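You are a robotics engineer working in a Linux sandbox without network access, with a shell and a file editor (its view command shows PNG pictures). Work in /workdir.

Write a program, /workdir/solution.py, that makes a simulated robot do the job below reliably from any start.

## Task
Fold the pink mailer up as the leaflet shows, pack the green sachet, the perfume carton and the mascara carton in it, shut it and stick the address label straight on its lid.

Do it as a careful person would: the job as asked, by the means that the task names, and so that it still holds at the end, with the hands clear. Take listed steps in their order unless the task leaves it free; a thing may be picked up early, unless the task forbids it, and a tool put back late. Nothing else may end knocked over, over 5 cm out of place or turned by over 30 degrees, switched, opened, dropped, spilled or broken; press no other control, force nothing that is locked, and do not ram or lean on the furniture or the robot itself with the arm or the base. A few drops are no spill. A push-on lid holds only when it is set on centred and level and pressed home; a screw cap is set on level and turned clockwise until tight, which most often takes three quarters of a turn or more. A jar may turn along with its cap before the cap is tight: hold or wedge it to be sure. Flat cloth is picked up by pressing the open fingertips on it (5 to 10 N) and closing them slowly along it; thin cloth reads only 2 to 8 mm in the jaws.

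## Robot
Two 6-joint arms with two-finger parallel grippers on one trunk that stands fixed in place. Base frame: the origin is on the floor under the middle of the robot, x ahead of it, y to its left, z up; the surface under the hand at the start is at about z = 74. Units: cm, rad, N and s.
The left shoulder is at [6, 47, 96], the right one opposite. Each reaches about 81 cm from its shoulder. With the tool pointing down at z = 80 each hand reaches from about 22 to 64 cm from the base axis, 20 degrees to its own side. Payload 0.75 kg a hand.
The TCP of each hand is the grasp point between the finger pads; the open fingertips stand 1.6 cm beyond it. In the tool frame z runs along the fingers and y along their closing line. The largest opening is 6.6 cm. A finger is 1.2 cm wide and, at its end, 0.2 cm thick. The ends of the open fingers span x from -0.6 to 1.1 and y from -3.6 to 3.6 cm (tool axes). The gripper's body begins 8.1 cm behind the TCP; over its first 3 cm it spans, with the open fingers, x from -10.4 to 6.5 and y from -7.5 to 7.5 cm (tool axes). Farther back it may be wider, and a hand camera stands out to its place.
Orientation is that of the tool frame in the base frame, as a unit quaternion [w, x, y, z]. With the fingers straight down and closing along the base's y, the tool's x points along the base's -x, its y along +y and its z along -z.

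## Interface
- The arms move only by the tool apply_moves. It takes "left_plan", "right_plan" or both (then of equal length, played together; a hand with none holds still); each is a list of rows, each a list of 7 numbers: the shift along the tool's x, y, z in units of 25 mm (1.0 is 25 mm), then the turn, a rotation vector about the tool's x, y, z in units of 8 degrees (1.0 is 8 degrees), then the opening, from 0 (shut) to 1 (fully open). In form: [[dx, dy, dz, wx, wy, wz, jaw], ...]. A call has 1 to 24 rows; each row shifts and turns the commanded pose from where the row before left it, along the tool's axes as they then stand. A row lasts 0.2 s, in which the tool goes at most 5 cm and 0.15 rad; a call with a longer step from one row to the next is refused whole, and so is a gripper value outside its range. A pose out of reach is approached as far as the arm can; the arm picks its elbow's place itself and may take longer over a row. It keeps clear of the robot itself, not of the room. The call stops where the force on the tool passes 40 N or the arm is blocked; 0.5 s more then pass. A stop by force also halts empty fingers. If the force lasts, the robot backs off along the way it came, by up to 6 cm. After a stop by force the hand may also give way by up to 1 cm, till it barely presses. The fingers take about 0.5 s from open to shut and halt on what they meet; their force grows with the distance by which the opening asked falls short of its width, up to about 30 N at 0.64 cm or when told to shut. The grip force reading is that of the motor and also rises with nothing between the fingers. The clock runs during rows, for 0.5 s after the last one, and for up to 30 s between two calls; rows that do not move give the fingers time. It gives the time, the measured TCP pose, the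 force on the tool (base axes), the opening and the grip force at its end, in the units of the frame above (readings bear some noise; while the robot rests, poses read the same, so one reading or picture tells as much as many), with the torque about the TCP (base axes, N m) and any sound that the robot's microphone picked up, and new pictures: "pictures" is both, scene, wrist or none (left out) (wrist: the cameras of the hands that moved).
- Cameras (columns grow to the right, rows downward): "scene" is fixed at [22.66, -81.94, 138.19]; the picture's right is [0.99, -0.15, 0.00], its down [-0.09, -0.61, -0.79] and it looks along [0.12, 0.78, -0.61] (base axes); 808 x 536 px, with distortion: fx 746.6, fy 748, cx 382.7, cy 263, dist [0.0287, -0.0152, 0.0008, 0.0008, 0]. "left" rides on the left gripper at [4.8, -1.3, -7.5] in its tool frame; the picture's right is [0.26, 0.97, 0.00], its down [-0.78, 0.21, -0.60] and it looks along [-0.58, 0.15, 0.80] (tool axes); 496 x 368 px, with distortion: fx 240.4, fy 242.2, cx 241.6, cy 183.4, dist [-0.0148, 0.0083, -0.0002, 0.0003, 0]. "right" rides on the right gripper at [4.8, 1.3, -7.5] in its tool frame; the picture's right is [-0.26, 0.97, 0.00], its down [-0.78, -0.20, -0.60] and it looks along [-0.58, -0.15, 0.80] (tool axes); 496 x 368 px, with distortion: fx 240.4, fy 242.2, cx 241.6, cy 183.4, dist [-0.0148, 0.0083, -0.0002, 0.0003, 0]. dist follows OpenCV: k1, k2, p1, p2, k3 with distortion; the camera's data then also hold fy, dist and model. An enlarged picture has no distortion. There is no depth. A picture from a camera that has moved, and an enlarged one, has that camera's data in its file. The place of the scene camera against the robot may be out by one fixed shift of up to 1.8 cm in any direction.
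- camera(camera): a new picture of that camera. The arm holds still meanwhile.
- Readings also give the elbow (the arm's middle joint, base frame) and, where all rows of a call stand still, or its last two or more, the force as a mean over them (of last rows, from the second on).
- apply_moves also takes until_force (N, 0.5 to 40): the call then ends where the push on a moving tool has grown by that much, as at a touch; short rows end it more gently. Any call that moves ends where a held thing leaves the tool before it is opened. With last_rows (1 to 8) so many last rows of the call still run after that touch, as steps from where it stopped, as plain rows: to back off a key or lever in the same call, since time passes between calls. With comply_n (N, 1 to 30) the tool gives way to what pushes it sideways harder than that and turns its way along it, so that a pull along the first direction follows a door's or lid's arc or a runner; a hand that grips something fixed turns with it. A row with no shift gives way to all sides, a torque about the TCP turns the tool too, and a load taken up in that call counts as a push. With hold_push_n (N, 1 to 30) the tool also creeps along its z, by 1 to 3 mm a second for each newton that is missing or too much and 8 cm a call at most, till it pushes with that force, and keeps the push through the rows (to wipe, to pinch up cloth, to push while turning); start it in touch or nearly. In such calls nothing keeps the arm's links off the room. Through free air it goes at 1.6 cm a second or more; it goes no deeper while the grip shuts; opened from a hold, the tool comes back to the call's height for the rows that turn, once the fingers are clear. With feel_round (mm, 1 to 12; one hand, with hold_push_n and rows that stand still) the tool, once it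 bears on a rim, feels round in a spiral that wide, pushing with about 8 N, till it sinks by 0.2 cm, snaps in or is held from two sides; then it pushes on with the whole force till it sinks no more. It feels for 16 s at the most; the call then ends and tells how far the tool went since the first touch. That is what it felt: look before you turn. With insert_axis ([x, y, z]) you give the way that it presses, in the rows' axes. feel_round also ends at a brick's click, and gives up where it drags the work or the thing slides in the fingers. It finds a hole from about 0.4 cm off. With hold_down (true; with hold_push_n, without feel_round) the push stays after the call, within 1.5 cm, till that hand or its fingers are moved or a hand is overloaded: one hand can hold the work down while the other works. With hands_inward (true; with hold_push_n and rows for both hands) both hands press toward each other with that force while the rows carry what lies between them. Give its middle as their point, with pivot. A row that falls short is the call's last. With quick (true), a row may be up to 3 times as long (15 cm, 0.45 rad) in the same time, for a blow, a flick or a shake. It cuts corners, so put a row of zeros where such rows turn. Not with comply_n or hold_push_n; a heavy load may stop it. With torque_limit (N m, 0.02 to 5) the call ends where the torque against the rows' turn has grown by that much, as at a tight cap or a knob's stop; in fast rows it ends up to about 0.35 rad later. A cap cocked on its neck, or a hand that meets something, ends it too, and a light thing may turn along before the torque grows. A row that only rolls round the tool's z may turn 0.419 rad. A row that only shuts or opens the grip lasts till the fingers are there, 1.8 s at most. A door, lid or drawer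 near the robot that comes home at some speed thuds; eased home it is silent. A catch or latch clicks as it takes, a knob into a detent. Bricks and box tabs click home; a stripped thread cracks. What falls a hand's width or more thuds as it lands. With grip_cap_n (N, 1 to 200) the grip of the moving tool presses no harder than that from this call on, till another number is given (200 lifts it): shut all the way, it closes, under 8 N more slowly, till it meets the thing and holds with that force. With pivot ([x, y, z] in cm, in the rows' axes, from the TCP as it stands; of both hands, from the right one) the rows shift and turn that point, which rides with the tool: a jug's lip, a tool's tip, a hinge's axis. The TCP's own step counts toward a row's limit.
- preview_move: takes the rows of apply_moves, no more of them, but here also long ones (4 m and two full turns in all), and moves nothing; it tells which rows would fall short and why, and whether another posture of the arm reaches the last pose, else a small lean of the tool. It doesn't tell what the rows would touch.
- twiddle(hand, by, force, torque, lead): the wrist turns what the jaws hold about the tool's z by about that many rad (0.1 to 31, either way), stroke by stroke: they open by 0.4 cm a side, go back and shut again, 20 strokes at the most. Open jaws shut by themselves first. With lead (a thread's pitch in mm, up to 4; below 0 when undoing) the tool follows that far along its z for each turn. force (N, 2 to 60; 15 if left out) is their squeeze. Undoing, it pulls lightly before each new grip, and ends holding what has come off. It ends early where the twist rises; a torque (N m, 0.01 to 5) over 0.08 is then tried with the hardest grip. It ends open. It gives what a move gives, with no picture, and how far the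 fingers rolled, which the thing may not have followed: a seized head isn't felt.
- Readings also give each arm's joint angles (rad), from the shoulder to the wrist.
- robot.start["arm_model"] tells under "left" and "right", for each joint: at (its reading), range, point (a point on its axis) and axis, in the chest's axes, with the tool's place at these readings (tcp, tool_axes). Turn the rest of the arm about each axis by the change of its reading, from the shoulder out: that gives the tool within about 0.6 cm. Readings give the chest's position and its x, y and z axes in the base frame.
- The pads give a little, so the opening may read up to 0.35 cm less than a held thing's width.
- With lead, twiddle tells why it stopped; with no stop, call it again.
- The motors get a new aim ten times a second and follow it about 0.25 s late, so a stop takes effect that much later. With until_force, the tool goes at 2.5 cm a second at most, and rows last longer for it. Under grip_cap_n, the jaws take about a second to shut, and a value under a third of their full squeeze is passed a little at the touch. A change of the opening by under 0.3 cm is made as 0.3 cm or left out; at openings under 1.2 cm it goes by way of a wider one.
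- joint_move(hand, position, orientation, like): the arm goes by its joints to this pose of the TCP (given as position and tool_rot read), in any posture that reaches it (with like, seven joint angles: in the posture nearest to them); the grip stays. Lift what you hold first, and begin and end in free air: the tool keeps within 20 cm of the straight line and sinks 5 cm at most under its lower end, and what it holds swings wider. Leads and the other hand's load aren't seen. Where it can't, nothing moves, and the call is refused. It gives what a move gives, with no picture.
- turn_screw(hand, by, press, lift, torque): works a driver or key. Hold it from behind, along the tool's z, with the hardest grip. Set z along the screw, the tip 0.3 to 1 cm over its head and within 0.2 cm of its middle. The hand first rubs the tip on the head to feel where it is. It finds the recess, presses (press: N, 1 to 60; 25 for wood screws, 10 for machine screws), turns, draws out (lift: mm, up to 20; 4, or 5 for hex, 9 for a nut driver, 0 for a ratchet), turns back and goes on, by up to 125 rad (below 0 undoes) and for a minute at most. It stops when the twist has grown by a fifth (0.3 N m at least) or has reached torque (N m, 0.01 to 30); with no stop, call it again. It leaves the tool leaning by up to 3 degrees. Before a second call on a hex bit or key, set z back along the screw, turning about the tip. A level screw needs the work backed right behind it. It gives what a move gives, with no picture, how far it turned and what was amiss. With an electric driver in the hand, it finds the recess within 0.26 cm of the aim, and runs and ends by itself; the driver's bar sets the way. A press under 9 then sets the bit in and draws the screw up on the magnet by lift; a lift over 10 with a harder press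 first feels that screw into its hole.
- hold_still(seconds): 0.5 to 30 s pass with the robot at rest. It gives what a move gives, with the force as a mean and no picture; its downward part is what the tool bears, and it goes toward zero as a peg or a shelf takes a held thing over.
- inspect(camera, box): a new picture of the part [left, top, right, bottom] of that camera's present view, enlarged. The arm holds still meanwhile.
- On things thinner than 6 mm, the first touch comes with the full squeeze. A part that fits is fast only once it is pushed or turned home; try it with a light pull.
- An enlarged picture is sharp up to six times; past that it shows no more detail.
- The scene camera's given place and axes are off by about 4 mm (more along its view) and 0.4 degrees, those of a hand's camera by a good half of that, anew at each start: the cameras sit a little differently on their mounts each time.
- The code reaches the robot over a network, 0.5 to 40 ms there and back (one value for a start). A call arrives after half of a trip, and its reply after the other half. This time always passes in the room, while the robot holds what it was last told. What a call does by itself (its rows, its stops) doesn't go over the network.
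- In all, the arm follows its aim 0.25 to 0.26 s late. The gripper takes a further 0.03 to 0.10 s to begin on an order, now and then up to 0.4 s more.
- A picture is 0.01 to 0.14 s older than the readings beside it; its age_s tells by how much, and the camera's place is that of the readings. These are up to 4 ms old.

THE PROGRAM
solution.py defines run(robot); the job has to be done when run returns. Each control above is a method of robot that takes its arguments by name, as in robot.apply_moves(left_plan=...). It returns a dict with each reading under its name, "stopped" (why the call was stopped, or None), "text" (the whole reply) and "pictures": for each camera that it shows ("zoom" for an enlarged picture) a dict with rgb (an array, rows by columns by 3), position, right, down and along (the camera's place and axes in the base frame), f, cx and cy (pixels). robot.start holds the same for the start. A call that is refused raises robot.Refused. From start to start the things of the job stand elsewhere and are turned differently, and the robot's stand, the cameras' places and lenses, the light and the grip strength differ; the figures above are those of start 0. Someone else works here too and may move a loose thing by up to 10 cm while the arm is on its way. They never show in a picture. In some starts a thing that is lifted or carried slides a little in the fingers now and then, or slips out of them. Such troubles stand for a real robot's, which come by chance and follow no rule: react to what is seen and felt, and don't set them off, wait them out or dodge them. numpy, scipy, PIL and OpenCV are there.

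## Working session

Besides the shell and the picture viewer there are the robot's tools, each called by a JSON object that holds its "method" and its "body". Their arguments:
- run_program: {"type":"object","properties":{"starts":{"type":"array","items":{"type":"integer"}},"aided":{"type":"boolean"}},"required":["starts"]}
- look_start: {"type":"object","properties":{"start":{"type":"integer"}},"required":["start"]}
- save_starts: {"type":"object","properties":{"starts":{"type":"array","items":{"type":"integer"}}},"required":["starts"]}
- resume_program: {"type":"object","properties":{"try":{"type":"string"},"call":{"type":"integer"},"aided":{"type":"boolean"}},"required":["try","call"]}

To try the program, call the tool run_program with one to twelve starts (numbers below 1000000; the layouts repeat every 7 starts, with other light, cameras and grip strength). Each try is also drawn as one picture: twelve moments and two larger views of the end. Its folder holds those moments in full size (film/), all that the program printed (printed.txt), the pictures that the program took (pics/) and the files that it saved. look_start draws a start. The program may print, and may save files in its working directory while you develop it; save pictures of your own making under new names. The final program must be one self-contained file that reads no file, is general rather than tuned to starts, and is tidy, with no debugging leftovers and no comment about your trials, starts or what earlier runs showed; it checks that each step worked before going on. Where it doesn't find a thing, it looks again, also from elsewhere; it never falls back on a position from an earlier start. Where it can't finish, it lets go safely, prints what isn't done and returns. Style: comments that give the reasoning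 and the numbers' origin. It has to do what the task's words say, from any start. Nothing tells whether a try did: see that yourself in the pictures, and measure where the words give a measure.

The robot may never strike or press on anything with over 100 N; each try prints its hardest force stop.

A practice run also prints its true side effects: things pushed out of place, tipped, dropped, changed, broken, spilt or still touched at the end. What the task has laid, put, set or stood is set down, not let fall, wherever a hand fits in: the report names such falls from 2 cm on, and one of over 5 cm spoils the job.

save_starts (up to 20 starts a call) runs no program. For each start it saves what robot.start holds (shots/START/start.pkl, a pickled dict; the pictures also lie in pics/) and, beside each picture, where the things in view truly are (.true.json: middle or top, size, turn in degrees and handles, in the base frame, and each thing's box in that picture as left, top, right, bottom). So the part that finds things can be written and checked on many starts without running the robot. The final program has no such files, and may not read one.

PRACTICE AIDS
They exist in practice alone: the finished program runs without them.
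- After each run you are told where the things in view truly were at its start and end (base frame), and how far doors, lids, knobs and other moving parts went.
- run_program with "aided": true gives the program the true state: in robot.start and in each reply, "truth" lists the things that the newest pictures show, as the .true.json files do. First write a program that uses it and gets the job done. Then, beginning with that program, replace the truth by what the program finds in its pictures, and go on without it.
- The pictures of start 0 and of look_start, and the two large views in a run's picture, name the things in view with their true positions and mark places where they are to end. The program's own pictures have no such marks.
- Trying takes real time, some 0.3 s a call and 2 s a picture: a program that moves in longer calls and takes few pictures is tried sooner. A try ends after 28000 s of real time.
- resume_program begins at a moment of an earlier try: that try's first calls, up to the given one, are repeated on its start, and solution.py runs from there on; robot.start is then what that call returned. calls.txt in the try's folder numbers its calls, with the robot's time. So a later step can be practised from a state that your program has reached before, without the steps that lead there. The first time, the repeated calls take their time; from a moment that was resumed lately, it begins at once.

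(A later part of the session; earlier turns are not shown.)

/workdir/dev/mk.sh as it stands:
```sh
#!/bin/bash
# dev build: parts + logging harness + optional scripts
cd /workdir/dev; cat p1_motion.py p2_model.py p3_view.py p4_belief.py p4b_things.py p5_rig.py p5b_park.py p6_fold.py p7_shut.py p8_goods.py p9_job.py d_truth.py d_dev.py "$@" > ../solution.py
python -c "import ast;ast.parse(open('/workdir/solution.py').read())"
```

```bash
cd /workdir/dev; cat p4_belief.py; cat p5b_park.py
```

```text
# ---------------------------------------------------------------- Estimating the mailer's state and the robot's errors

# What is estimated: the mailer's state, the scene camera's offset, and for each arm six joint offsets, its mount
# on the stand and its camera's mount on the gripper. The spreads add up to the robot's stated errors: 2 to 6 degrees
# at the hands, 1.8 cm and 0.4 degrees at the scene camera, half of the latter at the hands' cameras.
BOX, SCENE = slice(0, 22), slice(22, 28)
ARM = {"left": slice(28, 46), "right": slice(46, 64)}
SIZE = 64
ARM_SPREAD = np.r_[rad([1.0, 0.4, 0.4, 3, 3, 3]), 0.7, 0.4, 0.3, rad([0.35, 0.35, 0.1]), [0.2] * 3, rad([0.15] * 3)]
SCENE_SPREAD = np.r_[[1.2] * 3, rad([0.4] * 3)]
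SHOT_SPREAD = np.r_[[0.1] * 3, rad([0.25] * 3)]    # noise of the readings that place one picture
# Outline of the left hand's open fingertips as its camera sees them (the right hand's is its mirror image).
FINGER_OUTLINE = np.array([[[1.38, 4.27, -0.97], [0.83, 3.22, 1.65], [-0.19, 3.22, 1.65], [-0.78, 3.24, -0.97]],
                           [[-1.06, -3.58, -0.97], [-0.2, -3.35, 1.65], [0.86, -3.36, 1.65], [1.38, -4.47, -0.97]]])


def true_chain(hand, q, x):
    """chain() with the arm's estimated errors."""
    e = x[ARM[hand]]
    p, R, points, axes = chain(hand, q + e[:6])
    B, S = rotv(e[9:12]), SHOULDER[hand]
    return S + e[6:9] + B @ (p - S), B @ R, S + e[6:9] + (points - S) @ B.T, axes @ B.T


def aim(view, x, jitter=np.zeros(6)):
    """Put the view's camera where the estimate x has it; gives how its shift and turn depend on x."""
    J = np.zeros((6, SIZE))
    if view.hand is None:
        eye, axes = view.given[0] + x[SCENE][:3], rotv(x[SCENE][3:]) @ view.given[1]
        J[:, SCENE] = np.eye(6)
    else:
        p0, R0 = chain(view.hand, view.q)[:2]
        p, R, points, spin = true_chain(view.hand, view.q, x)
        mount = x[ARM[view.hand]][12:]
        eye = p + R @ ((view.given[0] - p0) @ R0 + mount[:3])
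        axes = R @ rotv(mount[3:]) @ R0.T @ view.given[1]
        I, O = np.eye(3), np.zeros((3, 3))
        J[:, ARM[view.hand]] = np.block([[np.cross(spin, eye - points).T, I, np.cross(I, eye - points[0]).T, R, O],
                                         [spin.T, O, I, O, R]])
    view.eye, view.axes = eye + jitter[:3], rotv(jitter[3:]) @ axes
    return J


def solve_robustly(J, r, sigma, tolerance, info, pull):
    """A least-squares step that heeds the prior (info, pull) and discounts residuals beyond the tolerance."""
    step = np.zeros(len(pull))
    for _ in range(4):
        w = 1 / (sigma ** 2 * (1 + ((r - J @ step) / tolerance) ** 2) ** 2)
        H = J.T @ (J * w[:, None]) + info
        step = np.linalg.solve(H, J.T @ (w * r) + info @ pull)
    return step, H


def climb(merit, start, strides):
    """Hill-climb on x, y and yaw, the first three numbers; a stride of 1 cm goes with 3 degrees.

    The shifts run along the thing's own axes, as do the ridges in the merit of a long outline."""
    best = merit(start)
    for stride in strides:
        moves = np.r_[np.eye(3, len(start)), -np.eye(3, len(start))] * stride
        moves[:, :3] = moves[:, :3] @ rz(start[2]).T * (1, 1, rad(3))
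        for _ in range(8):
            merits = [merit(start + move) for move in moves]
            if max(merits) <= best:
                break
            best, start = max(merits), start + moves[np.argmax(merits)]
    return best, start


def slide(probes, state, strides):
    """The state moved over the table to where its silhouettes fit best. A small toll on the way keeps it from
    wandering where little shows."""
    def merit(candidate):
        R, t = placed(candidate)
        return sum(probe.area(R, t) for probe in probes) - 0.5 * norm((candidate - state)[:3] * (1, 1, 19))

    return climb(merit, state, strides)[1]


def best_match(views, maps, level, shapes):
    """Score (cm^2) and x, y, yaw of the best fit of flat (outline, weight) shapes to maps seen on a level plane."""
    cell, half = 0.5, 64
    xs, ys = np.arange(-10, 90, cell), np.arange(-65, 65, cell)
    grid = np.dstack([*np.meshgrid(xs, ys), np.full((len(ys), len(xs)), TABLE + level)])
    evidence = np.zeros(grid.shape[:2], np.float32)
    for view, image in zip(views, maps):
        pixel, depth = view.project(grid)
        evidence += view.sample(pixel, image) * (view.inside(pixel) & (depth > 2))
    best = (-np.inf,)
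    for yaw in rad(np.arange(-180, 180, 4)):
        pattern = np.zeros((2 * half + 1, 2 * half + 1), np.float32)
        for outline, weight in shapes:
            corners = (outline @ rz(yaw).T)[:, :2] / cell + half
            cv2.fillPoly(pattern, [np.round(corners * 16).astype(np.int32)], weight, shift=4)
        _, score, _, (i, j) = cv2.minMaxLoc(cv2.filter2D(evidence, -1, pattern, borderType=cv2.BORDER_CONSTANT))
        best = max(best, (score, xs[i], ys[j], yaw))
    return best[0] * cell ** 2, vec(*best[1:])


def sweep(probes, state, panel, angles, expected):
    """The state with one fold at the best of these angles; where nothing shows, that is the expected one."""
    def merit(candidate):
        R, t = placed(candidate)
        seen = sum(probe.area(R, t) + probe.rims(candidate, R, t, CARRIES[panel]) for probe in probes)
        return seen - 3 * np.log1p((deg(candidate[5 + panel] - expected) / 15) ** 2)

    return max((np.r_[state[:5 + panel], angle, state[6 + panel:]] for angle in angles), key=merit)


class Belief:
    """Mean and covariance of all that is estimated, updated from the card's edges in the pictures."""

    def __init__(self):
        self.x = np.zeros(SIZE)
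        # How far the state may drift between looks: the mailer slides or is moved; an untouched crease stays flat.
        self.slack = np.r_[5, 5, 0.3, 0.01, 1e-4, 1e-4, [2e-3] * 16]
        self.cov = np.diag(np.r_[self.slack, SCENE_SPREAD, ARM_SPREAD, ARM_SPREAD] ** 2)
        self.worked = {}        # the folds that were worked on since they were last seen, with their angles then

    def expect(self, panel, angle):
        """A fold has been worked on: it should be at this angle, but may have stayed where it was."""
        self.worked.setdefault(panel, self.x[5 + panel])
        self.x[5 + panel], self.slack[5 + panel] = angle, rad(3)

    def settle(self, panel, angle):
        """A fold is locked at this angle by its neighbours."""
        self.worked.pop(panel, None)
        self.x[5 + panel], self.slack[5 + panel] = angle, rad(0.7)

    def track(self, views):
        """Search for the mailer's place and for the folds that were worked on, then fit everything."""
        back = INDEX["back"]
        if self.slack[5 + back] > rad(1):       # while it is loose, any touch swings the tall lid by centimetres
            self.expect(back, self.x[5 + back])
        spread = self.slack.copy()
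        spread[[5 + panel for panel in self.worked]] = rad(15)
        self.cov[BOX], self.cov[:, BOX] = 0, 0
        self.cov[BOX, BOX] = np.diag(spread ** 2)
        for view in views:
            aim(view, self.x)
        probes = [Probe(view, vec(*self.x[:2], TABLE)) for view in views]
        guess = self.x.copy()
        guess[BOX] = slide(probes, guess[BOX], (3, 1.5, 0.7, 0.35))
        for lap in range(min(len(self.worked), 2)):
            for panel, before in sorted(self.worked.items()):
                ends = (before, self.x[5 + panel]) if lap == 0 else (guess[5 + panel],)
                angles = np.arange(max(min(ends) - rad(24), -rad(16)), min(max(ends) + rad(25), np.pi), rad(4))
                guess[BOX] = sweep(probes, guess[BOX], panel, angles, self.x[5 + panel])
            guess[BOX] = slide(probes, guess[BOX], (0.7, 0.35))
        self.x, self.cov = self.fit(views, guess)
        doubt = np.sqrt(np.diag(self.cov))
        self.worked = {panel: before for panel, before in self.worked.items() if doubt[5 + panel] > rad(5)}

    def unseen(self):
        """Whether a fold that was worked on has not shown yet. A side wall's narrow top seldom does, nor need it."""
        return any(not NAMES[panel].endswith(("top", "inner")) for panel in self.worked)

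    def sight_fingers(self, view):
        """The open fingertips show how the camera sits on the gripper."""
        a, b = FINGER_OUTLINE[:, :-1].reshape(-1, 1, 3), FINGER_OUTLINE[:, 1:].reshape(-1, 1, 3)
        mirror = vec(1, SIDE[view.hand], 1)
        points = (a + (b - a) * np.linspace(0.2, 0.8, 6)[:, None]).reshape(-1, 3) * mirror
        along = np.repeat((b - a)[:, 0], 6, 0) * mirror
        grey = cv2.GaussianBlur(view.rgb.astype(np.float32).mean(2), (0, 0), 1.0)
        info, x = np.linalg.inv(self.cov), self.x.copy()
        mount = slice(ARM[view.hand].stop - 6, ARM[view.hand].stop)
        for reach in (16, 10, 5, 3):
            aim(view, x)
            p, R = true_chain(view.hand, view.q, x)[:2]
            P = p + points @ R.T
            pixel, depth = view.project(P)
            plane = np.cross(P - view.eye, along @ R.T) * SIDE[view.hand]
            n = (plane @ view.axes)[:, :2]
            size = norm(n, axis=1)[:, None]
            g = plane / size * (view.focal[0] / depth)[:, None]
            steps = np.arange(-reach, reach + 0.1, 0.25)
            seen = view.sample(pixel[:, None] + steps[:, None] * (n / size)[:, None], grey)
            rise = seen[:, 8:] - seen[:, :-8]
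            ok = rise.max(1) > 12
            J = np.zeros((ok.sum(), SIZE))
            J[:, mount] = -np.c_[g @ R, np.cross(P - view.eye, g) @ R][ok]
            step, H = solve_robustly(J, steps[4:-4][rise.argmax(1)][ok], 2.0, reach, info, self.x - x)
            x += step
        self.x, self.cov = x, np.linalg.inv(H)

    def fit(self, views, guess=None, jitters=None, reaches=(0.8, 0.6, 0.4, 0.3, 0.2, 0.2)):
        """Gauss-Newton on the rims from the guess on; reaches (cm) is how far each round looks for an edge."""
        total = SIZE + 6 * len(views)
        info = np.diag(np.r_[np.zeros(SIZE), np.concatenate([v.spread for v in views]) ** -2.0])
        info[:SIZE, :SIZE] = np.linalg.inv(self.cov)
        prior = np.r_[self.x, np.zeros(total - SIZE)]
        x = prior.copy()
        if guess is not None:
            x[:SIZE] = guess
        if jitters is not None:
            x[SIZE:] = np.ravel(jitters)
        for reach in reaches:
            R, t = placed(x[BOX])
            spin, pivot = np.einsum("nij,nj->ni", R, AXIS)[1:], (np.einsum("nij,nj->ni", R, HINGE) + t)[1:]
            rows = []
            for number, view in enumerate(views):
                own = slice(SIZE + 6 * number, SIZE + 6 * number + 6)
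                camera = aim(view, x[:SIZE], x[own])
                k, P, pixel, n, g = rims_seen(view, x[BOX], R, t)
                if len(k) == 0:
                    continue
                scale = view.focal[0] / norm(P - view.eye, axis=1)
                span = np.clip(reach * scale, 2.5, 30)
                offset = find_edges(view, pixel, n, span)[0]
                ok = ~np.isnan(offset)
                k, P, g, scale, span, offset = (a[ok] for a in (k, P, g, scale, span, offset))
                J = np.zeros((len(k), total))
                J[:, own] = -np.c_[g, np.cross(P - view.eye, g)]
                J[:, :SIZE] = J[:, own] @ camera
                turn = np.cross(P - t[0], g)
                J[:, :6] = np.c_[g[:, :2], turn[:, 2], g[:, 2], turn[:, :2]]
                J[:, 6:22] = (np.cross(P, g) @ spin.T - g @ np.cross(spin, pivot).T) * CARRIES[1:, RIM_PANEL[k]].T
                # Neighbouring points share their errors, so each counts as several times less sure than it is.
                rows.append((J, offset, np.hypot(1.2, 0.08 * scale) * np.where(RIM_CREASE[k] > 0, 2, 1), 0.6 * span))
            if not rows:
                return self.x, self.cov
            step, H = solve_robustly(*(np.concatenate(column) for column in zip(*rows)), info, prior - x)
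            x += step
        return x[:SIZE], np.linalg.inv(H)[:SIZE, :SIZE]

    def swivel(self, view, limit):
        """The turn of a camera, within limit degrees, that best lays the model's outline on the pink region."""
        aim(view, self.x)
        P, _, n = rims_seen(view, self.x[BOX], *placed(self.x[BOX]))[1:4]
        evidence = cv2.GaussianBlur(view.evidence, (0, 0), 3)
        start, best = view.axes, (0, np.zeros(3))
        if len(P) > 10:
            for turn in rad(list(product(np.arange(-limit, limit + 1), np.arange(-limit, limit + 1), (-6, -3, 0, 3, 6)))):
                view.axes = start @ rotv(turn)
                pixel = view.project(P)[0]
                inner, outer = view.sample(np.array([pixel - 4 * n, pixel + 4 * n]), evidence)
                best = max(best, ((inner - outer)[view.inside(pixel)].sum(), start @ turn), key=lambda b: b[0])
        return np.r_[0, 0, 0, best[1]]


# Place and lean from which each hand's camera sees the whole box, clear of the open lid and of the goods;
# the second pair looks from further forward, for what the first does not show.
OUTLOOKS = (((-2, 23, 17), (90, 8, 0)), ((-7, 18, 19), (70, 0, 0)))
# Postures that differ in every wrist joint, so that each joint's offset shows by itself.
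CALIBRATION_POSES = (((4, 13, 16), (90, 15, 90)), ((4, 12, 14), (90, 60, 170)), ((2, 14, 15), (90, 8, 0)))


def rise(rig, hand, height):
    """Waypoints that let a push off gently and then lift the hand."""
    way = rig.way[hand]
    return [way._replace(tip=way.tip + UP * z, push=np.zeros(3), step=step) for z, step in ((1, 1), (height, 3))]


def park(rig, place=OUTLOOKS[0][0], lean=OUTLOOKS[0][1]):
    """Lift both hands over the 6.5 cm walls, take them out past the lid's wings before they turn, and look."""
    origin, axes = rig.frame()
    for hand in HANDS:
        u, v, z = (rig.way[hand].tip - origin) @ axes * (1, SIDE[hand], 1)
        if z < 9 or rig.way[hand].push.any():
            rig.queue(hand, rise(rig, hand, max(10 - z, 1)))
        if v < 17:
            clear = rig.at(hand, (u + 0.5 * (place[0] - u) * (u < 5), 17, max(z, 13)), lean, 1)
            rig.queue(hand, [rig.way[hand]._replace(tip=clear.tip, step=4)])
        rig.queue(hand, [rig.at(hand, place, lean, 1)])
    rig.anchor()
    rig.look()


def back_off(rig, upward):
    """After a stop: ease the grips and draw the fingers back along their own length, or else straight up."""
    for hand in HANDS:
        way = rig.way[hand]._replace(jaw=min(1, (rig.width(hand) + 2) / (2 * HALF_OPEN)), push=np.zeros(3))
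        away = way._replace(tip=way.tip + UP + (4 * UP if upward else -5 * way.R[:, 2]), step=1.5)
        rig.queue(hand, [way, way, way, away])      # the three still rows give the fingers time
    rig.play(grip_cap_n=200)


def withdraw(rig, blocked=False):
    """Park and look, also after a stop. A fold that was worked on and does not show calls for a second outlook."""
    for stops in range(blocked, 5):
        try:
            if stops:
                back_off(rig, upward=stops % 2 == 0)
            park(rig)
            if rig.belief.unseen():
                park(rig, *OUTLOOKS[1])
            return
        except Blocked as stop:
            print("stopped while withdrawing:", stop)
    raise Unfinished("the hands could not be taken clear")


def achieve(rig, goal, done, *steps, tries=3):
    """Do the steps, each from the parked hands, until done() confirms the goal in a fresh look."""
    for _ in range(tries):
        try:
            for step in steps:
                step(rig)
                withdraw(rig)
        except Blocked as stop:
            print(f"trouble with {goal}: {stop}")
            withdraw(rig, blocked=True)
        if done():
            return
    raise Unfinished(goal)


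def calibrate(rig):
    """Find the flat blank. Its known outline, seen in several postures, gives the errors of arms and cameras."""
    belief, views = rig.belief, rig.views()
    for hand in HANDS:
        belief.sight_fingers(views[hand])
    for spread in (14, 26, None):       # if the blank does not show, look from over the table, and from wider apart
        views = list(views.values())
        for view in views:
            aim(view, belief.x)
        shapes = [(outline, 1) for outline in OUTLINE]
        area, belief.x[:3] = best_match(views, [view.evidence for view in views], 2 * HALF, shapes)
        if area > 500:      # half of the blank's area, seen by one camera
            break
        if spread is None:
            raise Unfinished("finding the mailer")
        rig.plan({hand: [rig.at(hand, (38, spread, 24), (90, 0, 0), 1, frame=(TABLE * UP, np.eye(3)))] for hand in HANDS})
        views = rig.glance()
    # The hands' cameras start out up to 9 degrees from where they are read, so they are turned onto the blank first.
    turns = [belief.swivel(view, 9 if view.hand else 2) for view in views]
    belief.x, belief.cov = belief.fit(views, None, turns, (1.5, 1.2, 1, 0.8, 0.6, 0.4, 0.3, 0.2, 0.2))
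    for place, lean in CALIBRATION_POSES:
        rig.plan({hand: [rig.at(hand, place, lean, 1, frame=(rig.frame()[0], np.eye(3)))] for hand in HANDS})
        views = rig.glance()
        rig.fingers &= views["left"].robot > 0      # what is black in every posture is the hand's own fingers
        views = list(views.values())
        belief.x, belief.cov = belief.fit(views, None, [belief.swivel(view, 4) for view in views])
    rig.fingers = cv2.dilate(rig.fingers.astype(np.uint8), np.ones((9, 9), np.uint8)) > 0
    # The grip's strength varies, so the force of the empty jaws is taken now, to feel the label by later.
    rig.plan({"left": [rig.way["left"]._replace(jaw=0)]})
    rig.pause(4)
    rig.play()
    rig.empty_grip = rig.last["left_gripper_force"]
```

```bash
cd /workdir/dev; echo "STOP_AFTER=2" > _s2.py; ./mk.sh _s2.py; cd ../runs; grep -l "straighten" */log.txt | wc -l; for f in $(ls -d 06[5-9]*/log.txt 07*/log.txt); do n=$(grep -c "^[0-9]* [0-9]* straighten" $f); [ $n -gt 0 ] && echo $f $n; done | tail -60
```

```text
43
065_start110/log.txt 3
065_start112/log.txt 3
065_start113/log.txt 3
065_start114/log.txt 3
065_start115/log.txt 3
065_start116/log.txt 3
067_start120/log.txt 3
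067_start121/log.txt 3
067_start122/log.txt 3
067_start123/log.txt 3
067_start124/log.txt 3
067_start125/log.txt 3
067_start126/log.txt 3
068_start127/log.txt 3
068_start128/log.txt 3
068_start129/log.txt 3
068_start130/log.txt 3
068_start131/log.txt 3
068_start132/log.txt 3
068_start133/log.txt 3
069_start134/log.txt 3
069_start136/log.txt 3
069_start137/log.txt 3
069_start138/log.txt 3
069_start139/log.txt 3
069_start140/log.txt 3
070_start135/log.txt 3
074_start207/log.txt 3
075_start220/log.txt 3
075_start221/log.txt 3
075_start222/log.txt 3
075_start223/log.txt 3
075_start224/log.txt 6
075_start225/log.txt 3
075_start226/log.txt 3
075_start227/log.txt 3
```

{"method": "run_program", "body": {"starts": [301], "aided": true}}

```text
start 301: the program ran to its end; ended at 285 s after 99 calls; force stops 1, the hardest at 40 N; side effects: none; picture: runs/077_start301/film.png
truly, at the start (base frame, cm): pink mailer middle [34.6, -5.7, 74.1], turned -59.0 degrees; green sachet middle [45.7, -35.1, 78.4], turned -89.0 degrees; pink mailer inside top [35.0, -5.5, 74.3], turned -59.0 degrees; perfume carton middle [38.2, -35.3, 77.2], turned -86.0 degrees; mascara carton middle [30.7, -35.4, 77.2], turned -80.0 degrees; address label middle [35.7, 37.3, 81.5], turned -73.0 degrees; sample block middle [37.7, -35.3, 75.2], turned -89.0 degrees; pink mailer right inner wall middle [44.6, -22.3, 74.1], turned to 0.0 degrees (shut 90.0, open 0.0); pink mailer right wall top middle [42.9, -19.4, 74.1], turned to 0.0 degrees (shut 90.0, open 0.0); pink mailer right front ear middle [33.1, -20.0, 74.1], turned to -0.0 degrees (shut 90.0, open 0.0); pink mailer left outer wall middle [28.2, 5.1, 74.1], turned to -0.0 degrees (shut 90.0, open 0.0); pink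 mailer right outer wall middle [41.1, -16.4, 74.1], turned to -0.0 degrees (shut 90.0, open 0.0); pink mailer left front ear middle [21.3, -0.3, 74.1], turned to -0.0 degrees (shut 90.0, open 0.0); pink mailer left wall top middle [26.4, 8.0, 74.1], turned to 0.0 degrees (shut 90.0, open 0.0); pink mailer front wall middle [27.1, -10.2, 74.1], turned to 0.0 degrees (shut 90.0, open 0.0); pink mailer left back ear middle [36.2, 8.6, 74.1], turned to 0.0 degrees (shut 90.0, open 0.0)
truly, at the end (base frame, cm): pink mailer middle [38.7, 1.2, 74.1], turned -92.0 degrees; green sachet middle [45.7, -35.1, 78.4], turned -89.0 degrees; pink mailer inside top [39.1, 1.2, 74.3], turned -92.0 degrees; perfume carton middle [38.2, -35.3, 77.2], turned -86.0 degrees; mascara carton middle [30.7, -35.4, 77.2], turned -80.0 degrees; address label middle [35.7, 37.3, 81.5], turned -73.0 degrees; pink mailer left lid wing middle [44.8, 11.4, 86.0], turned to 12.0 degrees (shut 90.0, open 0.0); pink mailer right lid wing middle [44.4, -9.6, 86.0], turned to 1.5 degrees (shut 90.0, open 0.0); pink mailer left inner wall middle [39.5, 20.6, 74.2], turned to -0.1 degrees (shut 90.0, open 0.0); pink mailer right inner wall middle [38.0, -18.2, 74.2], turned to -0.1 degrees (shut 90.0, open 0.0); pink mailer left wall top middle [39.3, 17.1, 74.2], turned to 0.3 degrees (shut 90.0, open 0.0); pink mailer right wall top middle [38.1, -14.8, 74.2], turned to 0.3 degrees (shut 90.0, open 0.0); pink mailer left front ear middle [35.7, 10.2, 77.3], turned to 91.8 degrees (shut 90.0, open 0.0); label feeder middle [39.6, 38.5, 77.7], turned -73.0 degrees; pink mailer right front ear middle [35.0, -7.6, 77.3], turned to 91.7 degrees (shut 90.0, open 0.0); pink mailer left outer wall middle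 [39.2, 13.7, 74.2], turned to 0.0 degrees (shut 90.0, open 0.0)
truly, parts that move: pink mailer right inner wall turns from 90 (shut) to 0 (open) degrees: 0 at the start, -0.1 to 0 on the way, -0.1 at the end; pink mailer right wall top turns from 90 (shut) to 0 (open) degrees: 0 at the start, 0 to 0.7 on the way, 0.3 at the end; pink mailer right front ear turns from 90 (shut) to 0 (open) degrees: -0 at the start, -27.9 to 159 on the way, 91.7 at the end; pink mailer left outer wall turns from 90 (shut) to 0 (open) degrees: -0 at the start, -0 to 3.1 on the way, 0 at the end; pink mailer right outer wall turns from 90 (shut) to 0 (open) degrees: -0 at the start, -0.1 to 0.4 on the way, 0.4 at the end; pink mailer left front ear turns from 90 (shut) to 0 (open) degrees: -0 at the start, -27.9 to 159.2 on the way, 91.8 at the end; pink mailer left wall top turns from 90 (shut) to 0 (open) degrees: 0 at the start, 0 to 1.1 on the way, 0.3 at the end; pink mailer front wall turns from 90 (shut) to 0 (open) degrees: 0 at the start, 0 to 147.1 on the way, 86.3 at the end
done: find the blank 6 16
prying the front panel again: stopped in row 5 (right hand): the force on the tool passed its limit at 40 N (the readings are from after the stop); the commanded pose is now the measured one
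done: raise the front and back walls 60 182
done: fold the ears in 99 285
```

```bash
cd /workdir/runs; sed -n '/mark done raise/,$p' 077_start301/log.txt | cut -c1-260; echo; diff <(cut -c1-30 077_start301/calls.txt) <(cut -c1-30 076_start301/calls.txt) | head -20; for f in $(ls -d 06[7-9]*/log.txt 07*/log.txt); do echo "$f: $(grep -A6 "^[0-9]* [0-9]* straighten" $f | grep LOOK | cut -c1-140 | tr '\n' ' ') $(grep "^[0-9]* [0-9]* straighten" $f | tail -1| grep -o ' [FB][=?][0-9]*' | tr '\n' ' ')"; done
```

```text
== mark done raise the front and back walls call 60 t 182.0
>> done: raise the front and back walls 60 182
61 187 fold_ears<achieve l 0.0 16.7 5.9 F -3 1 2 w5.2/0; r -1.2 2.6 2.9 F -1 1 2 w0.0/26; F=86 | 38.8 1.2 -2.3
   LOOK 0.4s pose err -0.1 -0.3 -0.2 |  | unseen []
62 191 fold_ear<fold_ears l 5.6 13.1 1.0 F 2 -0 2 w4.8/0; r -1.2 2.8 0.2 F -1 1 22 w0.0/25;  | 38.8 1.2 -2.3
63 192 fold_ear<fold_ears l 3.0 12.9 1.0 F 6 -2 -4 w4.0/1; Lbe=20 | 38.8 1.2 -2.3
64 194 fold_ear<fold_ears l 0.1 10.5 1.5 F 6 -0 -5 w3.3/0; Lbe=77 | 38.8 1.2 -2.3
65 195 fold_ear<fold_ears l 0.8 7.6 1.7 F 3 -1 -5 w2.6/0; B=82 Lbe=112 | 38.8 1.2 -2.3
66 196 fold_ear<fold_ears l 2.8 5.6 2.0 F -3 3 1 w3.3/0; B=74 Lbe=151 | 38.8 1.2 -2.3
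68 202 fold_ear<fold_ears l -0.1 16.4 4.9 F 4 -2 -5 w3.3/0; B=72 Lbe=88 | 38.8 1.2 -2.2
69 204 fold_ear<fold_ears l -5.8 12.5 1.3 F -2 1 4 w4.8/0;  | 38.8 1.2 -2.2
70 205 fold_ear<fold_ears l -2.2 12.6 1.4 F -6 2 3 w3.9/1; F=88 Lfe=30 | 38.8 1.2 -2.2
71 206 fold_ear<fold_ears l -1.2 9.8 1.7 F -3 4 3 w1.6/0; Lfe=85 | 38.8 1.2 -2.2
72 208 fold_ear<fold_ears l -2.3 7.7 1.3 F -4 4 3 w0.0/24; F=82 Lfe=118 | 38.8 1.2 -2.2
73 208 fold_ear<fold_ears l -4.4 6.1 1.3 F -3 3 3 w0.0/24; F=74 Lfe=158 | 38.8 1.2 -2.2
75 215 fold_ear<fold_ears l -0.2 16.3 4.9 F -0 0 -4 w0.0/24; Lfe=92 | 38.8 1.2 -2.2
76 220 park<withdraw l -2.3 23.2 16.8 F 4 -2 -1 w6.6/0; r -2.1 23.0 17.3 F -1 -1 -4 w6.6/0;  | 38.8 1.1 -2.3
   LOOK 1.1s pose err -0.2 -0.3 -0.1 |  | unseen []
== mark job2 call 76 t 219.7
77 225 fold_ears<achieve l -1.1 2.9 2.7 F 1 -1 3 w0.0/25; r 0.1 16.9 6.3 F -3 1 3 w5.3/0;  | 38.8 1.1 -2.3
   LOOK 0.4s pose err -0.1 -0.2 -0.3 |  | unseen []
78 229 fold_ear<fold_ears l -1.3 2.9 0.2 F -3 3 22 w0.0/25; r 6.0 13.3 1.5 F 0 -1 2 w5.0/0;  | 38.8 1.1 -2.3
79 230 fold_ear<fold_ears r 3.5 12.9 1.4 F 8 -2 -6 w4.0/0; B=79 Rbe=16 | 38.8 1.1 -2.3
80 232 fold_ear<fold_ears r 0.8 10.4 2.5 F 4 -1 -5 w3.4/0; B=81 Rbe=76 | 38.8 1.1 -2.3
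81 233 fold_ear<fold_ears r 1.5 7.2 3.1 F -2 3 -2 w2.7/0; B=76 Rbe=118 | 38.8 1.1 -2.3
82 234 fold_ear<fold_ears r 3.2 5.5 2.5 F -4 5 4 w3.3/0; B=69 Rbe=154 | 38.8 1.1 -2.3
84 240 fold_ear<fold_ears r -0.2 16.3 5.3 F 3 -3 -4 w3.3/0; B=68 Rbe=89 | 38.8 1.1 -2.2
85 243 fold_ear<fold_ears r -5.8 12.3 1.7 F -4 2 4 w4.8/0;  | 38.8 1.1 -2.2
86 244 fold_ear<fold_ears r -2.6 12.4 2.0 F -6 1 2 w4.0/1; F=88 Rfe=23 | 38.8 1.1 -2.2
87 245 fold_ear<fold_ears r -1.4 9.8 2.6 F -4 5 3 w1.6/0; F=89 Rfe=86 | 38.8 1.1 -2.2
88 246 fold_ear<fold_ears r -2.5 7.8 2.6 F -4 4 3 w0.0/26; F=80 Rfe=116 | 38.8 1.1 -2.2
89 247 fold_ear<fold_ears r -4.4 6.0 2.1 F -3 4 4 w0.0/26; F=76 Rfe=158 | 38.8 1.1 -2.2
91 253 fold_ear<fold_ears r 0.0 16.4 5.3 F 3 -3 -5 w0.0/26; Rfe=92 | 38.8 1.1 -2.2
92 258 park<withdraw l -2.4 23.0 17.0 F 0 -0 -3 w6.6/0; r -2.1 23.2 17.1 F 6 -3 -1 w6.6/0;  | 38.7 1.2 -2.2
   LOOK 1.0s pose err -0.1 -0.2 -0.2 |  | unseen []
== mark job2 call 92 t 258.2
93 264 straighten<achieve l -1.6 2.9 0.1 F -3 4 24 w0.0/24; r -8.7 7.7 6.0 F -3 4 1 w0.0/26;  | 38.7 1.1 -2.2
94 266 straighten<achieve r -6.2 6.9 5.0 F -5 4 2 w0.0/26; F=92 | 38.7 1.1 -2.3
96 274 straighten<achieve r 5.4 12.2 13.8 F 8 -5 -1 w0.0/26; F=86 B=92 Lid=5 Rw=5 | 38.8 1.1 -2.2
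98 283 park<withdraw l -2.0 19.6 14.6 F 1 -2 -2 w2.8/0; r -2.2 23.3 17.0 F 5 -4 0 w6.6/0; Rw=2 | 38.7 1.2 -2.2
99 285 park<withdraw l -2.4 23.0 16.9 F -0 0 -4 w6.6/0;  | 38.7 1.2 -2.2
   LOOK 0.6s pose err -0.1 -0.2 -0.2 | B 88/92? Lid 0/5? | unseen []
== mark job2 call 99 t 285.4
== mark done fold the ears in call 99 t 285.4
>> done: fold the ears in 99 285

6,87c6,87
< 6 16.4 s apply_moves
< 7 22.0 s apply_moves
< 8 27.4 s apply_moves
< 9 29.9 s apply_moves
< 10 35.6 s apply_moves
< 11 39.9 s apply_moves
< 12 44.1 s apply_moves
< 13 46.4 s apply_moves
< 14 47.8 s apply_moves
< 15 49.2 s apply_moves
< 16 51.6 s apply_moves
< 17 54.2 s apply_moves
< 18 55.5 s apply_moves
< 19 57.7 s apply_moves
< 20 59.0 s apply_moves
< 21 61.3 s apply_moves
< 22 66.6 s apply_moves
< 23 72.2 s apply_moves
< 24 76.8 s apply_moves
067_start120/log.txt:    LOOK 0.7s pose err 0.4 -0.1 -0.3 | B 87/92? Lid 0/3? | unseen []   F=86  B=92 
067_start121/log.txt:    LOOK 0.8s pose err 0.1 0.2 0.1 | B 86/92? Lid 0/4? | unseen []   F=86  B=92 
067_start122/log.txt:    LOOK 0.7s pose err -0.4 0.2 0.1 | B 87/92? Lid 0/5? | unseen []   F=83  B=92 
067_start123/log.txt:    LOOK 0.7s pose err -0.2 0.4 0.1 | B 86/92? Lid 0/4? | unseen []   F=86  B=92 
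067_start124/log.txt:    LOOK 0.7s pose err -0.4 -0.2 -0.3 | B 86/92? Lid 0/4? | unseen []   F=86  B=92 
067_start125/log.txt:    LOOK 0.7s pose err -0.0 -0.2 -0.0 | B 87/92? Lid 0/4? | unseen []   F=86  B=92 
067_start126/log.txt:    LOOK 0.7s pose err -0.1 -0.1 -0.2 | B 87/92? | unseen []   F=85  B=92 
068_start127/log.txt:    LOOK 0.7s pose err 0.2 0.1 0.2 | B 87/92? Lid 0/4? | unseen []   F=85  B=92 
068_start128/log.txt:    LOOK 0.6s pose err 0.2 0.3 0.2 | B 86/92? Lid 0/4? | unseen []   F=85  B=92 
068_start129/log.txt:    LOOK 0.6s pose err -0.5 0.3 0.2 | B 87/92? Lid 0/5? | unseen []   F=85  B=92 
068_start130/log.txt:    LOOK 0.6s pose err -0.4 0.3 -0.1 | B 87/92? Lid 0/4? | unseen []   F=87  B=92 
068_start131/log.txt:    LOOK 0.6s pose err -0.2 0.1 0.1 | B 87/92? Lid 0/3? | unseen []   F=85  B=92 
068_start132/log.txt:    LOOK 0.6s pose err 0.1 -0.1 0.2 | B 86/92? | unseen []   F=85  B=92 
068_start133/log.txt:    LOOK 0.6s pose err -0.2 -0.0 -0.0 | B 87/92? Lid 0/3? | unseen []   F=86  B=92 
069_start134/log.txt:    LOOK 0.7s pose err 0.4 0.1 0.1 | B 87/92? Lid 0/4? | unseen []   F=86  B=92 
069_start135/log.txt:  
069_start136/log.txt:    LOOK 0.6s pose err -0.3 -0.0 -0.1 | B 87/92? Lid 0/4? | unseen []   F=85  B=92 
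069_start137/log.txt:    LOOK 0.6s pose err -0.3 0.3 0.0 | B 87/92? Lid 0/4? | unseen []   F=85  B=92 
069_start138/log.txt:    LOOK 0.8s pose err -0.2 0.1 0.1 | B 87/92? Lid 0/5? | unseen []   F=85  B=92 
069_start139/log.txt:    LOOK 0.6s pose err 0.0 -0.1 0.1 | B 87/92? Lid 0/4? | unseen []   F=86  B=92 
069_start140/log.txt:    LOOK 0.6s pose err -0.2 -0.1 0.1 | B 87/92? Lid -0/4? | unseen []   F=85  B=92 
070_start135/log.txt:    LOOK 0.7s pose err 0.5 0.3 0.4 | B 81/90? | unseen []   F=85  B=90 
074_start207/log.txt:    LOOK 38.3 0.4 -3.8 F=87 B=86 Lfe=90 Lbe=90 Lw=14 Rfe=94 Rbe=90 | unseen []  
074_start214/log.txt:  
075_start220/log.txt:    LOOK 0.7s pose err -0.3 -0.0 -0.1 | B 87/92? Lid 0/4? | unseen []   F=85  B=92 
075_start221/log.txt:    LOOK 0.8s pose err -0.5 0.2 -0.1 | B 87/92? Lid -0/4? | unseen []   F=85  B=92 
075_start222/log.txt:    LOOK 0.7s pose err -0.3 -0.0 0.1 | B 86/92? Lid 0/4? | unseen []   F=84  B=92 
075_start223/log.txt:    LOOK 0.7s pose err -0.1 -0.3 -0.3 | B 87/92? Lid 0/3? | unseen []   F=86  B=92 
075_start224/log.txt:    LOOK 0.7s pose err -0.1 0.0 0.1 | B 76/92? Lid 0/5? | unseen []    LOOK 0.6s pose err -0.1 0.0 -0.0 | B 87/92? Lid 0/4? | unseen []   F=85  B=92 
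075_start225/log.txt:    LOOK 0.7s pose err 0.2 0.1 0.0 | B 87/92? Lid 0/4? | unseen []   F=86  B=92 
075_start226/log.txt:    LOOK 0.8s pose err 0.5 0.4 0.4 | B 87/92? Lid 0/4? | unseen []   F=85  B=92 
075_start227/log.txt:    LOOK 0.7s pose err -0.1 0.1 0.2 | B 87/92? Lid 0/4? | unseen []   F=86  B=92 
077_start301/log.txt:    LOOK 0.6s pose err -0.1 -0.2 -0.2 | B 88/92? Lid 0/5? | unseen []   F=86  B=92 
```

```bash
cd /workdir/dev; ls ../runs/076_start301/pics/*scene.png | tail -8; ls ../runs/076_start301/film; cat pk.py; sed -n '/straighten/,/done: fold/p' ../runs/075_start224/log.txt | cut -c1-220; sed -n '/straighten/,/done: fold/p' ../runs/070_start135/log.txt | cut -c1-220;  sed -n 1,200p p5_rig.py
```

```text
../runs/076_start301/pics/074_scene.png
../runs/076_start301/pics/075_scene.png
../runs/076_start301/pics/092_scene.png
../runs/076_start301/pics/093_scene.png
../runs/076_start301/pics/110_scene.png
../runs/076_start301/pics/118_scene.png
../runs/076_start301/pics/126_scene.png
../runs/076_start301/pics/134_scene.png
00_0s.png
01_13s.png
02_40s.png
03_58s.png
04_76s.png
05_98s.png
06_140s.png
07_165s.png
08_199s.png
09_237s.png
10_311s.png
11_338s.png
# pk.py run/start cam calls... -> montage m.png
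import sys,pickle,numpy as np,cv2
d='/workdir/runs/'+sys.argv[1]; cam=sys.argv[2]
ims=[]
for c in sys.argv[3:]:
    r=pickle.load(open(f'{d}/pic{int(c):03d}.pkl','rb')); im=np.ascontiguousarray(r['pictures'][cam]['rgb'][...,::-1])
    cv2.putText(im,c,(5,20),0,.7,(0,0,255),2); ims.append(im)
n=3 if cam!='scene' else 2
while len(ims)%n: ims.append(ims[0]*0)
cv2.imwrite('m.png',np.vstack([np.hstack(ims[i:i+n]) for i in range(0,len(ims),n)]))
100 284 straighten<achieve l -1.6 2.7 0.2 F -1 1 22 w0.0/16; r -8.8 7.6 6.3 F -2 5 2 w0.0/16;  | 38.7 0.7 -5.3
101 285 straighten<achieve r -6.5 6.8 5.2 F -4 4 1 w0.0/15; F=89 | 38.7 0.7 -5.3
103 294 straighten<achieve r 5.3 12.2 13.8 F 6 -5 -2 w0.0/15; F=85 B=92 Lid=5 Rw=5 | 38.7 0.7 -5.4
105 303 park<withdraw l -2.1 19.4 14.4 F 1 0 -3 w2.8/0; r -2.4 23.1 17.2 F 5 -5 0 w6.6/0; Rw=-0 | 38.7 0.8 -5.3
106 305 park<withdraw l -2.3 23.0 16.9 F 0 -1 -3 w6.6/0;  | 38.7 0.8 -5.3
   LOOK 0.7s pose err -0.1 0.0 0.1 | B 76/92? Lid 0/5? | unseen []
== mark job2 call 106 t 304.9
107 311 straighten<achieve l -1.6 2.8 0.1 F -1 2 23 w0.0/16; r -8.8 7.5 6.3 F -3 4 1 w0.0/16; B=76 | 38.7 0.8 -5.3
108 312 straighten<achieve r -6.4 6.8 5.1 F -4 5 2 w0.0/16; F=90 | 38.7 0.8 -5.3
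110 321 straighten<achieve r 5.3 12.3 13.8 F 7 -5 -2 w0.0/16; F=85 B=92 Rw=5 | 38.7 0.8 -5.2
112 330 park<withdraw l -2.1 19.3 14.5 F 1 -1 -2 w2.7/0; r -2.1 23.2 17.3 F 5 -3 -1 w6.6/0; Rw=2 | 38.6 0.9 -5.2
113 332 park<withdraw l -2.3 22.8 16.9 F 1 -1 -3 w6.6/0;  | 38.6 0.9 -5.2
   LOOK 0.6s pose err -0.1 0.0 -0.0 | B 87/92? Lid 0/4? | unseen []
== mark job2 call 113 t 331.9
== mark done fold the ears in call 113 t 331.9
>> done: fold the ears in 113 332
107 298 straighten<achieve l -1.5 2.6 0.1 F -3 4 26 w0.0/24; r -8.7 7.7 6.3 F -2 2 1 w0.0/25;  | 37.9 0.8 -1.1
108 299 straighten<achieve r -6.3 7.2 5.1 F -4 4 1 w0.0/25; F=91 | 37.9 0.8 -1.1
110 308 straighten<achieve r 6.6 13.6 11.6 F 9 0 -4 w0.0/25; F=85 B=90 Rw=14 | 38.1 0.9 -0.1
112 317 park<withdraw l -2.2 19.7 14.8 F 1 -1 -4 w3.3/0; r -2.1 23.5 17.2 F 6 -4 -1 w6.6/0; Rw=-1 | 38.1 1.1 0.9
113 318 park<withdraw l -2.4 22.9 16.8 F 0 -1 -4 w6.6/0;  | 38.1 1.1 0.9
   LOOK 0.7s pose err 0.5 0.3 0.4 | B 81/90? | unseen []
== mark job2 call 113 t 318.5
== mark done fold the ears in call 113 t 318.5
>> done: fold the ears in 113 318


# ---------------------------------------------------------------- Moving the hands

class Blocked(Exception):
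    """A move was stopped or missed its aim; the step can be tried again."""


class Unfinished(Exception):
    """A step of the job could not be done."""


# A waypoint in the base frame: the place midway between the fingertips, the tool's axes, the opening,
# the push wanted on the surroundings (N), and the most the tips may travel in a row on the way there.
Way = namedtuple("Way", "tip R jaw push step")


class Rig:
    """Moves the true fingertips along waypoints, through the estimated errors of the arms."""

    def __init__(self, robot):
        self.robot, self.last, self.belief, self.clicks = robot, robot.start, Belief(), 0
        self.white = {name: table_colour(picture) for name, picture in robot.start["pictures"].items()}
        self.fingers, self.empty_grip = True, 0.0       # both are the left hand's, measured by calibrate()
        self.command = {hand: read_pose(self.last, hand) for hand in HANDS}
        self.adrift = set()     # the hands whose commanded pose is known only roughly
        self.jaw = dict.fromkeys(HANDS, 1.0)
        self.q, self.lag, self.way, self.rows = {}, {}, {}, {}
        self.drop_plans()

    def drop_plans(self):
        """Forget what is queued; the next waypoints start from where the hands are."""
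        for hand in HANDS:
            self.q[hand], self.lag[hand], self.rows[hand] = read_joints(self.last, hand), np.zeros(6), []
            self.way[hand] = Way(*self.pose(hand), self.jaw[hand], np.zeros(3), 1)

    def pose(self, hand):
        """Where the fingertips truly are, and the tool's axes."""
        p, R = true_chain(hand, read_joints(self.last, hand), self.belief.x)[:2]
        return p + R @ TIP, R

    def frame(self):
        """Origin and axes of the mailer's frame."""
        x, y, yaw = self.belief.x[:3]
        return vec(x, y, TABLE), rz(yaw)

    def folds(self, hand):
        """The fold angles in degrees, those of the side panels being the ones on this hand's side."""
        return {name.replace(hand + " ", ""): deg(self.belief.x[5 + i]) for i, name in enumerate(NAMES) if i}

    def width(self, hand):
        return self.last[hand + "_grip_width"]

    def expect(self, hand, **folds):
        for name, angle in folds.items():
            self.belief.expect(panel_index(hand, name.replace("_", " ")), rad(angle))

    def settle(self, hand, **folds):
        for name, angle in folds.items():
            self.belief.settle(panel_index(hand, name.replace("_", " ")), rad(angle))

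    def expect_pose(self, pose):
        self.belief.x[:3] = pose

    def at(self, hand, place, lean, jaw, finger=0, push=(0, 0, 0), step=4.0, frame=None):
        """A waypoint in the mailer's frame, mirrored so that one description serves both hands.

        place and push are (toward the lid, toward this hand's side, up from the table). lean is
        (azimuth, tilt, roll) as for tool(), the azimuth counted from the lid's direction toward the
        other hand's side. finger 1 or -1 puts that finger's tip at the place; with roll 90, finger 1
        is the lower one."""
        origin, B = frame or self.frame()
        s = SIDE[hand]
        mirror = np.diag([1, s, 1])
        R = B @ mirror @ (tool(*lean) if isinstance(lean, tuple) else lean) @ mirror
        tip = origin + B @ (vec(*place) * (1, s, 1)) - R[:, 1] * s * finger * HALF_OPEN * jaw
        return Way(tip, R, jaw, B @ (vec(*push) * (1, s, 1)), step)

    def motor_angles(self, hand, tip, R):
        """The joint readings at which the true fingertips are at this pose."""
        e = self.belief.x[ARM[hand]]
        B, S = rotv(e[9:12]), SHOULDER[hand]
        for _ in range(3):      # where a wrist joint ends on its stop, the lean gives way and the tips keep their place
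            q = joints(hand, S + (tip - R @ TIP - S - e[6:9]) @ B, B.T @ R) - e[:6]
            past = (abs(q) > 2.6) & (q * self.q[hand] < -5)     # just past a stop: stay there rather than spin round
            q = np.clip(q - 2 * np.pi * np.sign(q) * past, LOWEST, HIGHEST)
            p, R = true_chain(hand, q, self.belief.x)[:2]
            miss = norm(p + R @ TIP - tip)
            if miss < 0.05:
                break
        if miss > 3:
            self.drop_plans()
            raise Blocked(f"the {hand} hand cannot reach {tip.round(1)}")
        return q

    def add_row(self, hand, tip, R, jaw, push):
        """Friction leaves each joint behind its command by LAG, and a push bends it by torque / STIFFNESS,
        so the command leads by as much."""
        for give in range(0, 16, 2):        # the robot will not come nearer to its stand, so the tool leans away from it
            q = self.motor_angles(hand, tip, ry(rad(give)) @ R)
            if stand_gap(*chain(hand, q)[:2]) > 0.3:
                break
        self.lag[hand] = np.clip(self.lag[hand] + 2 * (q - self.q[hand]), -LAG, LAG)
        self.q[hand] = q
        points, axes = chain(hand, q)[2:]
        bent = q + self.lag[hand] - SAG + np.cross(axes, (tip - points) / 100) @ push / STIFFNESS
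        goal = chain(hand, np.clip(bent, LOWEST, HIGHEST))[:2]
        self.rows[hand].append((*goal, float(jaw)))

    def queue(self, hand, path):
        """The tips go in straight lines. The tool turns as the joints would, which keeps the wrist in its range."""
        for b in path:
            a = self.way[hand]
            start, end = self.motor_angles(hand, a.tip, a.R), self.motor_angles(hand, b.tip, b.R)

            def axes(t):
                return true_chain(hand, start + (end - start) * t, self.belief.x)[1]

            turn = max(6 * norm(logr(axes(t / 6).T @ axes((t + 1) / 6))) for t in range(6))
            # A row turns the tool by a little less than the 0.15 rad allowed, a joint by 0.25 rad, and adds 8 N at most.
            needs = norm(b.tip - a.tip) / b.step, turn / 0.135, abs(end - start).max() / 0.25, norm(b.push - a.push) / 8
            count = int(max(needs) - 1e-6) + 1
            for t in np.arange(1, count + 1) / count:
                tip, jaw, push = (u + (v - u) * t for u, v in ((a.tip, b.tip), (a.jaw, b.jaw), (a.push, b.push)))
                self.add_row(hand, tip, axes(t), np.clip(jaw, 0, 1), push)
            self.way[hand] = b

    def plan(self, ways):
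        """Queue {hand: waypoints}; the hands set out together, after all that was queued before."""
        for hand, path in ways.items():
            self.queue(hand, path)
        self.pause(0)

    def pause(self, rows):
        """Let each hand wait for the other, and then both for so many rows of 0.2 s."""
        length = max(map(len, self.rows.values())) + rows
        for hand, queued in self.rows.items():
            queued += [queued[-1] if queued else (*self.command[hand], float(self.way[hand].jaw))] * (length - len(queued))

    def call(self, name, **arguments):
        """Call the robot, keep its readings and count the clicks that it heard."""
        reply = getattr(self.robot, name)(**arguments)
        self.last = {**self.last, "pictures": {}, **reply}
        self.clicks += sum(line.count("click") for line in reply["text"].splitlines() if line.startswith("heard"))
        return reply

    def steps_to(self, goals):
        """Rows that take both commanded poses to these, split so that none passes 5 cm or 0.15 rad."""
        moves = {hand: (goals[hand][0] - p, logr(A.T @ goals[hand][1])) for hand, (p, A) in self.command.items()}
        parts = int(max(max(norm(shift) / 4.9, norm(turn) / 0.148) for shift, turn in moves.values())) + 1
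        # Rows count in 2.5 cm and 8 degrees, along the tool's axes as they then stand.
        return [{hand: [*map(float, shift @ self.command[hand][1] @ rotv(turn * i / parts) / 2.5 / parts),
                        *map(float, deg(turn) / 8 / parts), goals[hand][2]]
                 for hand, (shift, turn) in moves.items()} for i in range(parts)]

    def play(self, pictures=None, chunk=24, carrying=False, insist=False, **options):
        """Send the queued rows in calls of chunk rows; half a second passes after each, in which the arms catch up.

        A stop raises Blocked. Card that slides between the fingers while it is being folded is no mishap, but a
        good that does so is (carrying). With insist the rows also go on after two stops by force."""
        self.pause(1 if pictures else 0)        # a picture is up to 0.14 s older than its readings
        todo = [dict(zip(HANDS, goals)) for goals in zip(*(self.rows[hand] for hand in HANDS))]
        self.rows, stops = {hand: [] for hand in HANDS}, 0
        while todo:
            rows, done, before = [], [], self.command
            for goals in todo:
                more = self.steps_to(goals)
                if rows and len(rows) + len(more) > chunk:
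                    break
                rows += more
                done.append(len(rows))
                self.command = {hand: goals[hand][:2] for hand in HANDS}
            if pictures and len(done) == len(todo):
                options["pictures"] = pictures
            try:
                plans = {hand + "_plan": [row[hand] for row in rows] for hand in HANDS}
                reply = self.call("apply_moves", **plans, **options)
            except self.robot.Refused as refusal:
                self.command = before
                self.drop_plans()
                raise Blocked(str(refusal))
            short = {hand for hand in HANDS if f"{hand} hand out of reach" in reply["text"]}
            trouble = reply["stopped"] or (short and "a pose was out of reach")
            stop = re.search(r"stopped in row (\d+)", reply["text"])
            last = min(int(stop[1]), len(rows)) if stop else len(rows)
            self.jaw = {hand: rows[max(last - 1, 0)][hand][6] for hand in HANDS}
            if trouble:
                # After a stop the robot takes the measured poses as the commanded ones. A command that was out
                # of reach is cut short, to somewhere near the measured pose.
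                self.command.update({hand: read_pose(self.last, hand) for hand in (HANDS if reply["stopped"] else short)})
                self.adrift = set() if reply["stopped"] else self.adrift | short
                done, stops = [n for n in done if n < last], stops + 1
                if carrying or stops > 4 or not ("left the tool" in trouble or insist and stops < 3):
                    self.drop_plans()
                    raise Blocked(trouble)
            todo = todo[len(done):]

    def anchor(self):
        """Rows are relative, so a doubt about a commanded pose would last. In free air a joint move sets it anew."""
        if self.adrift:
```

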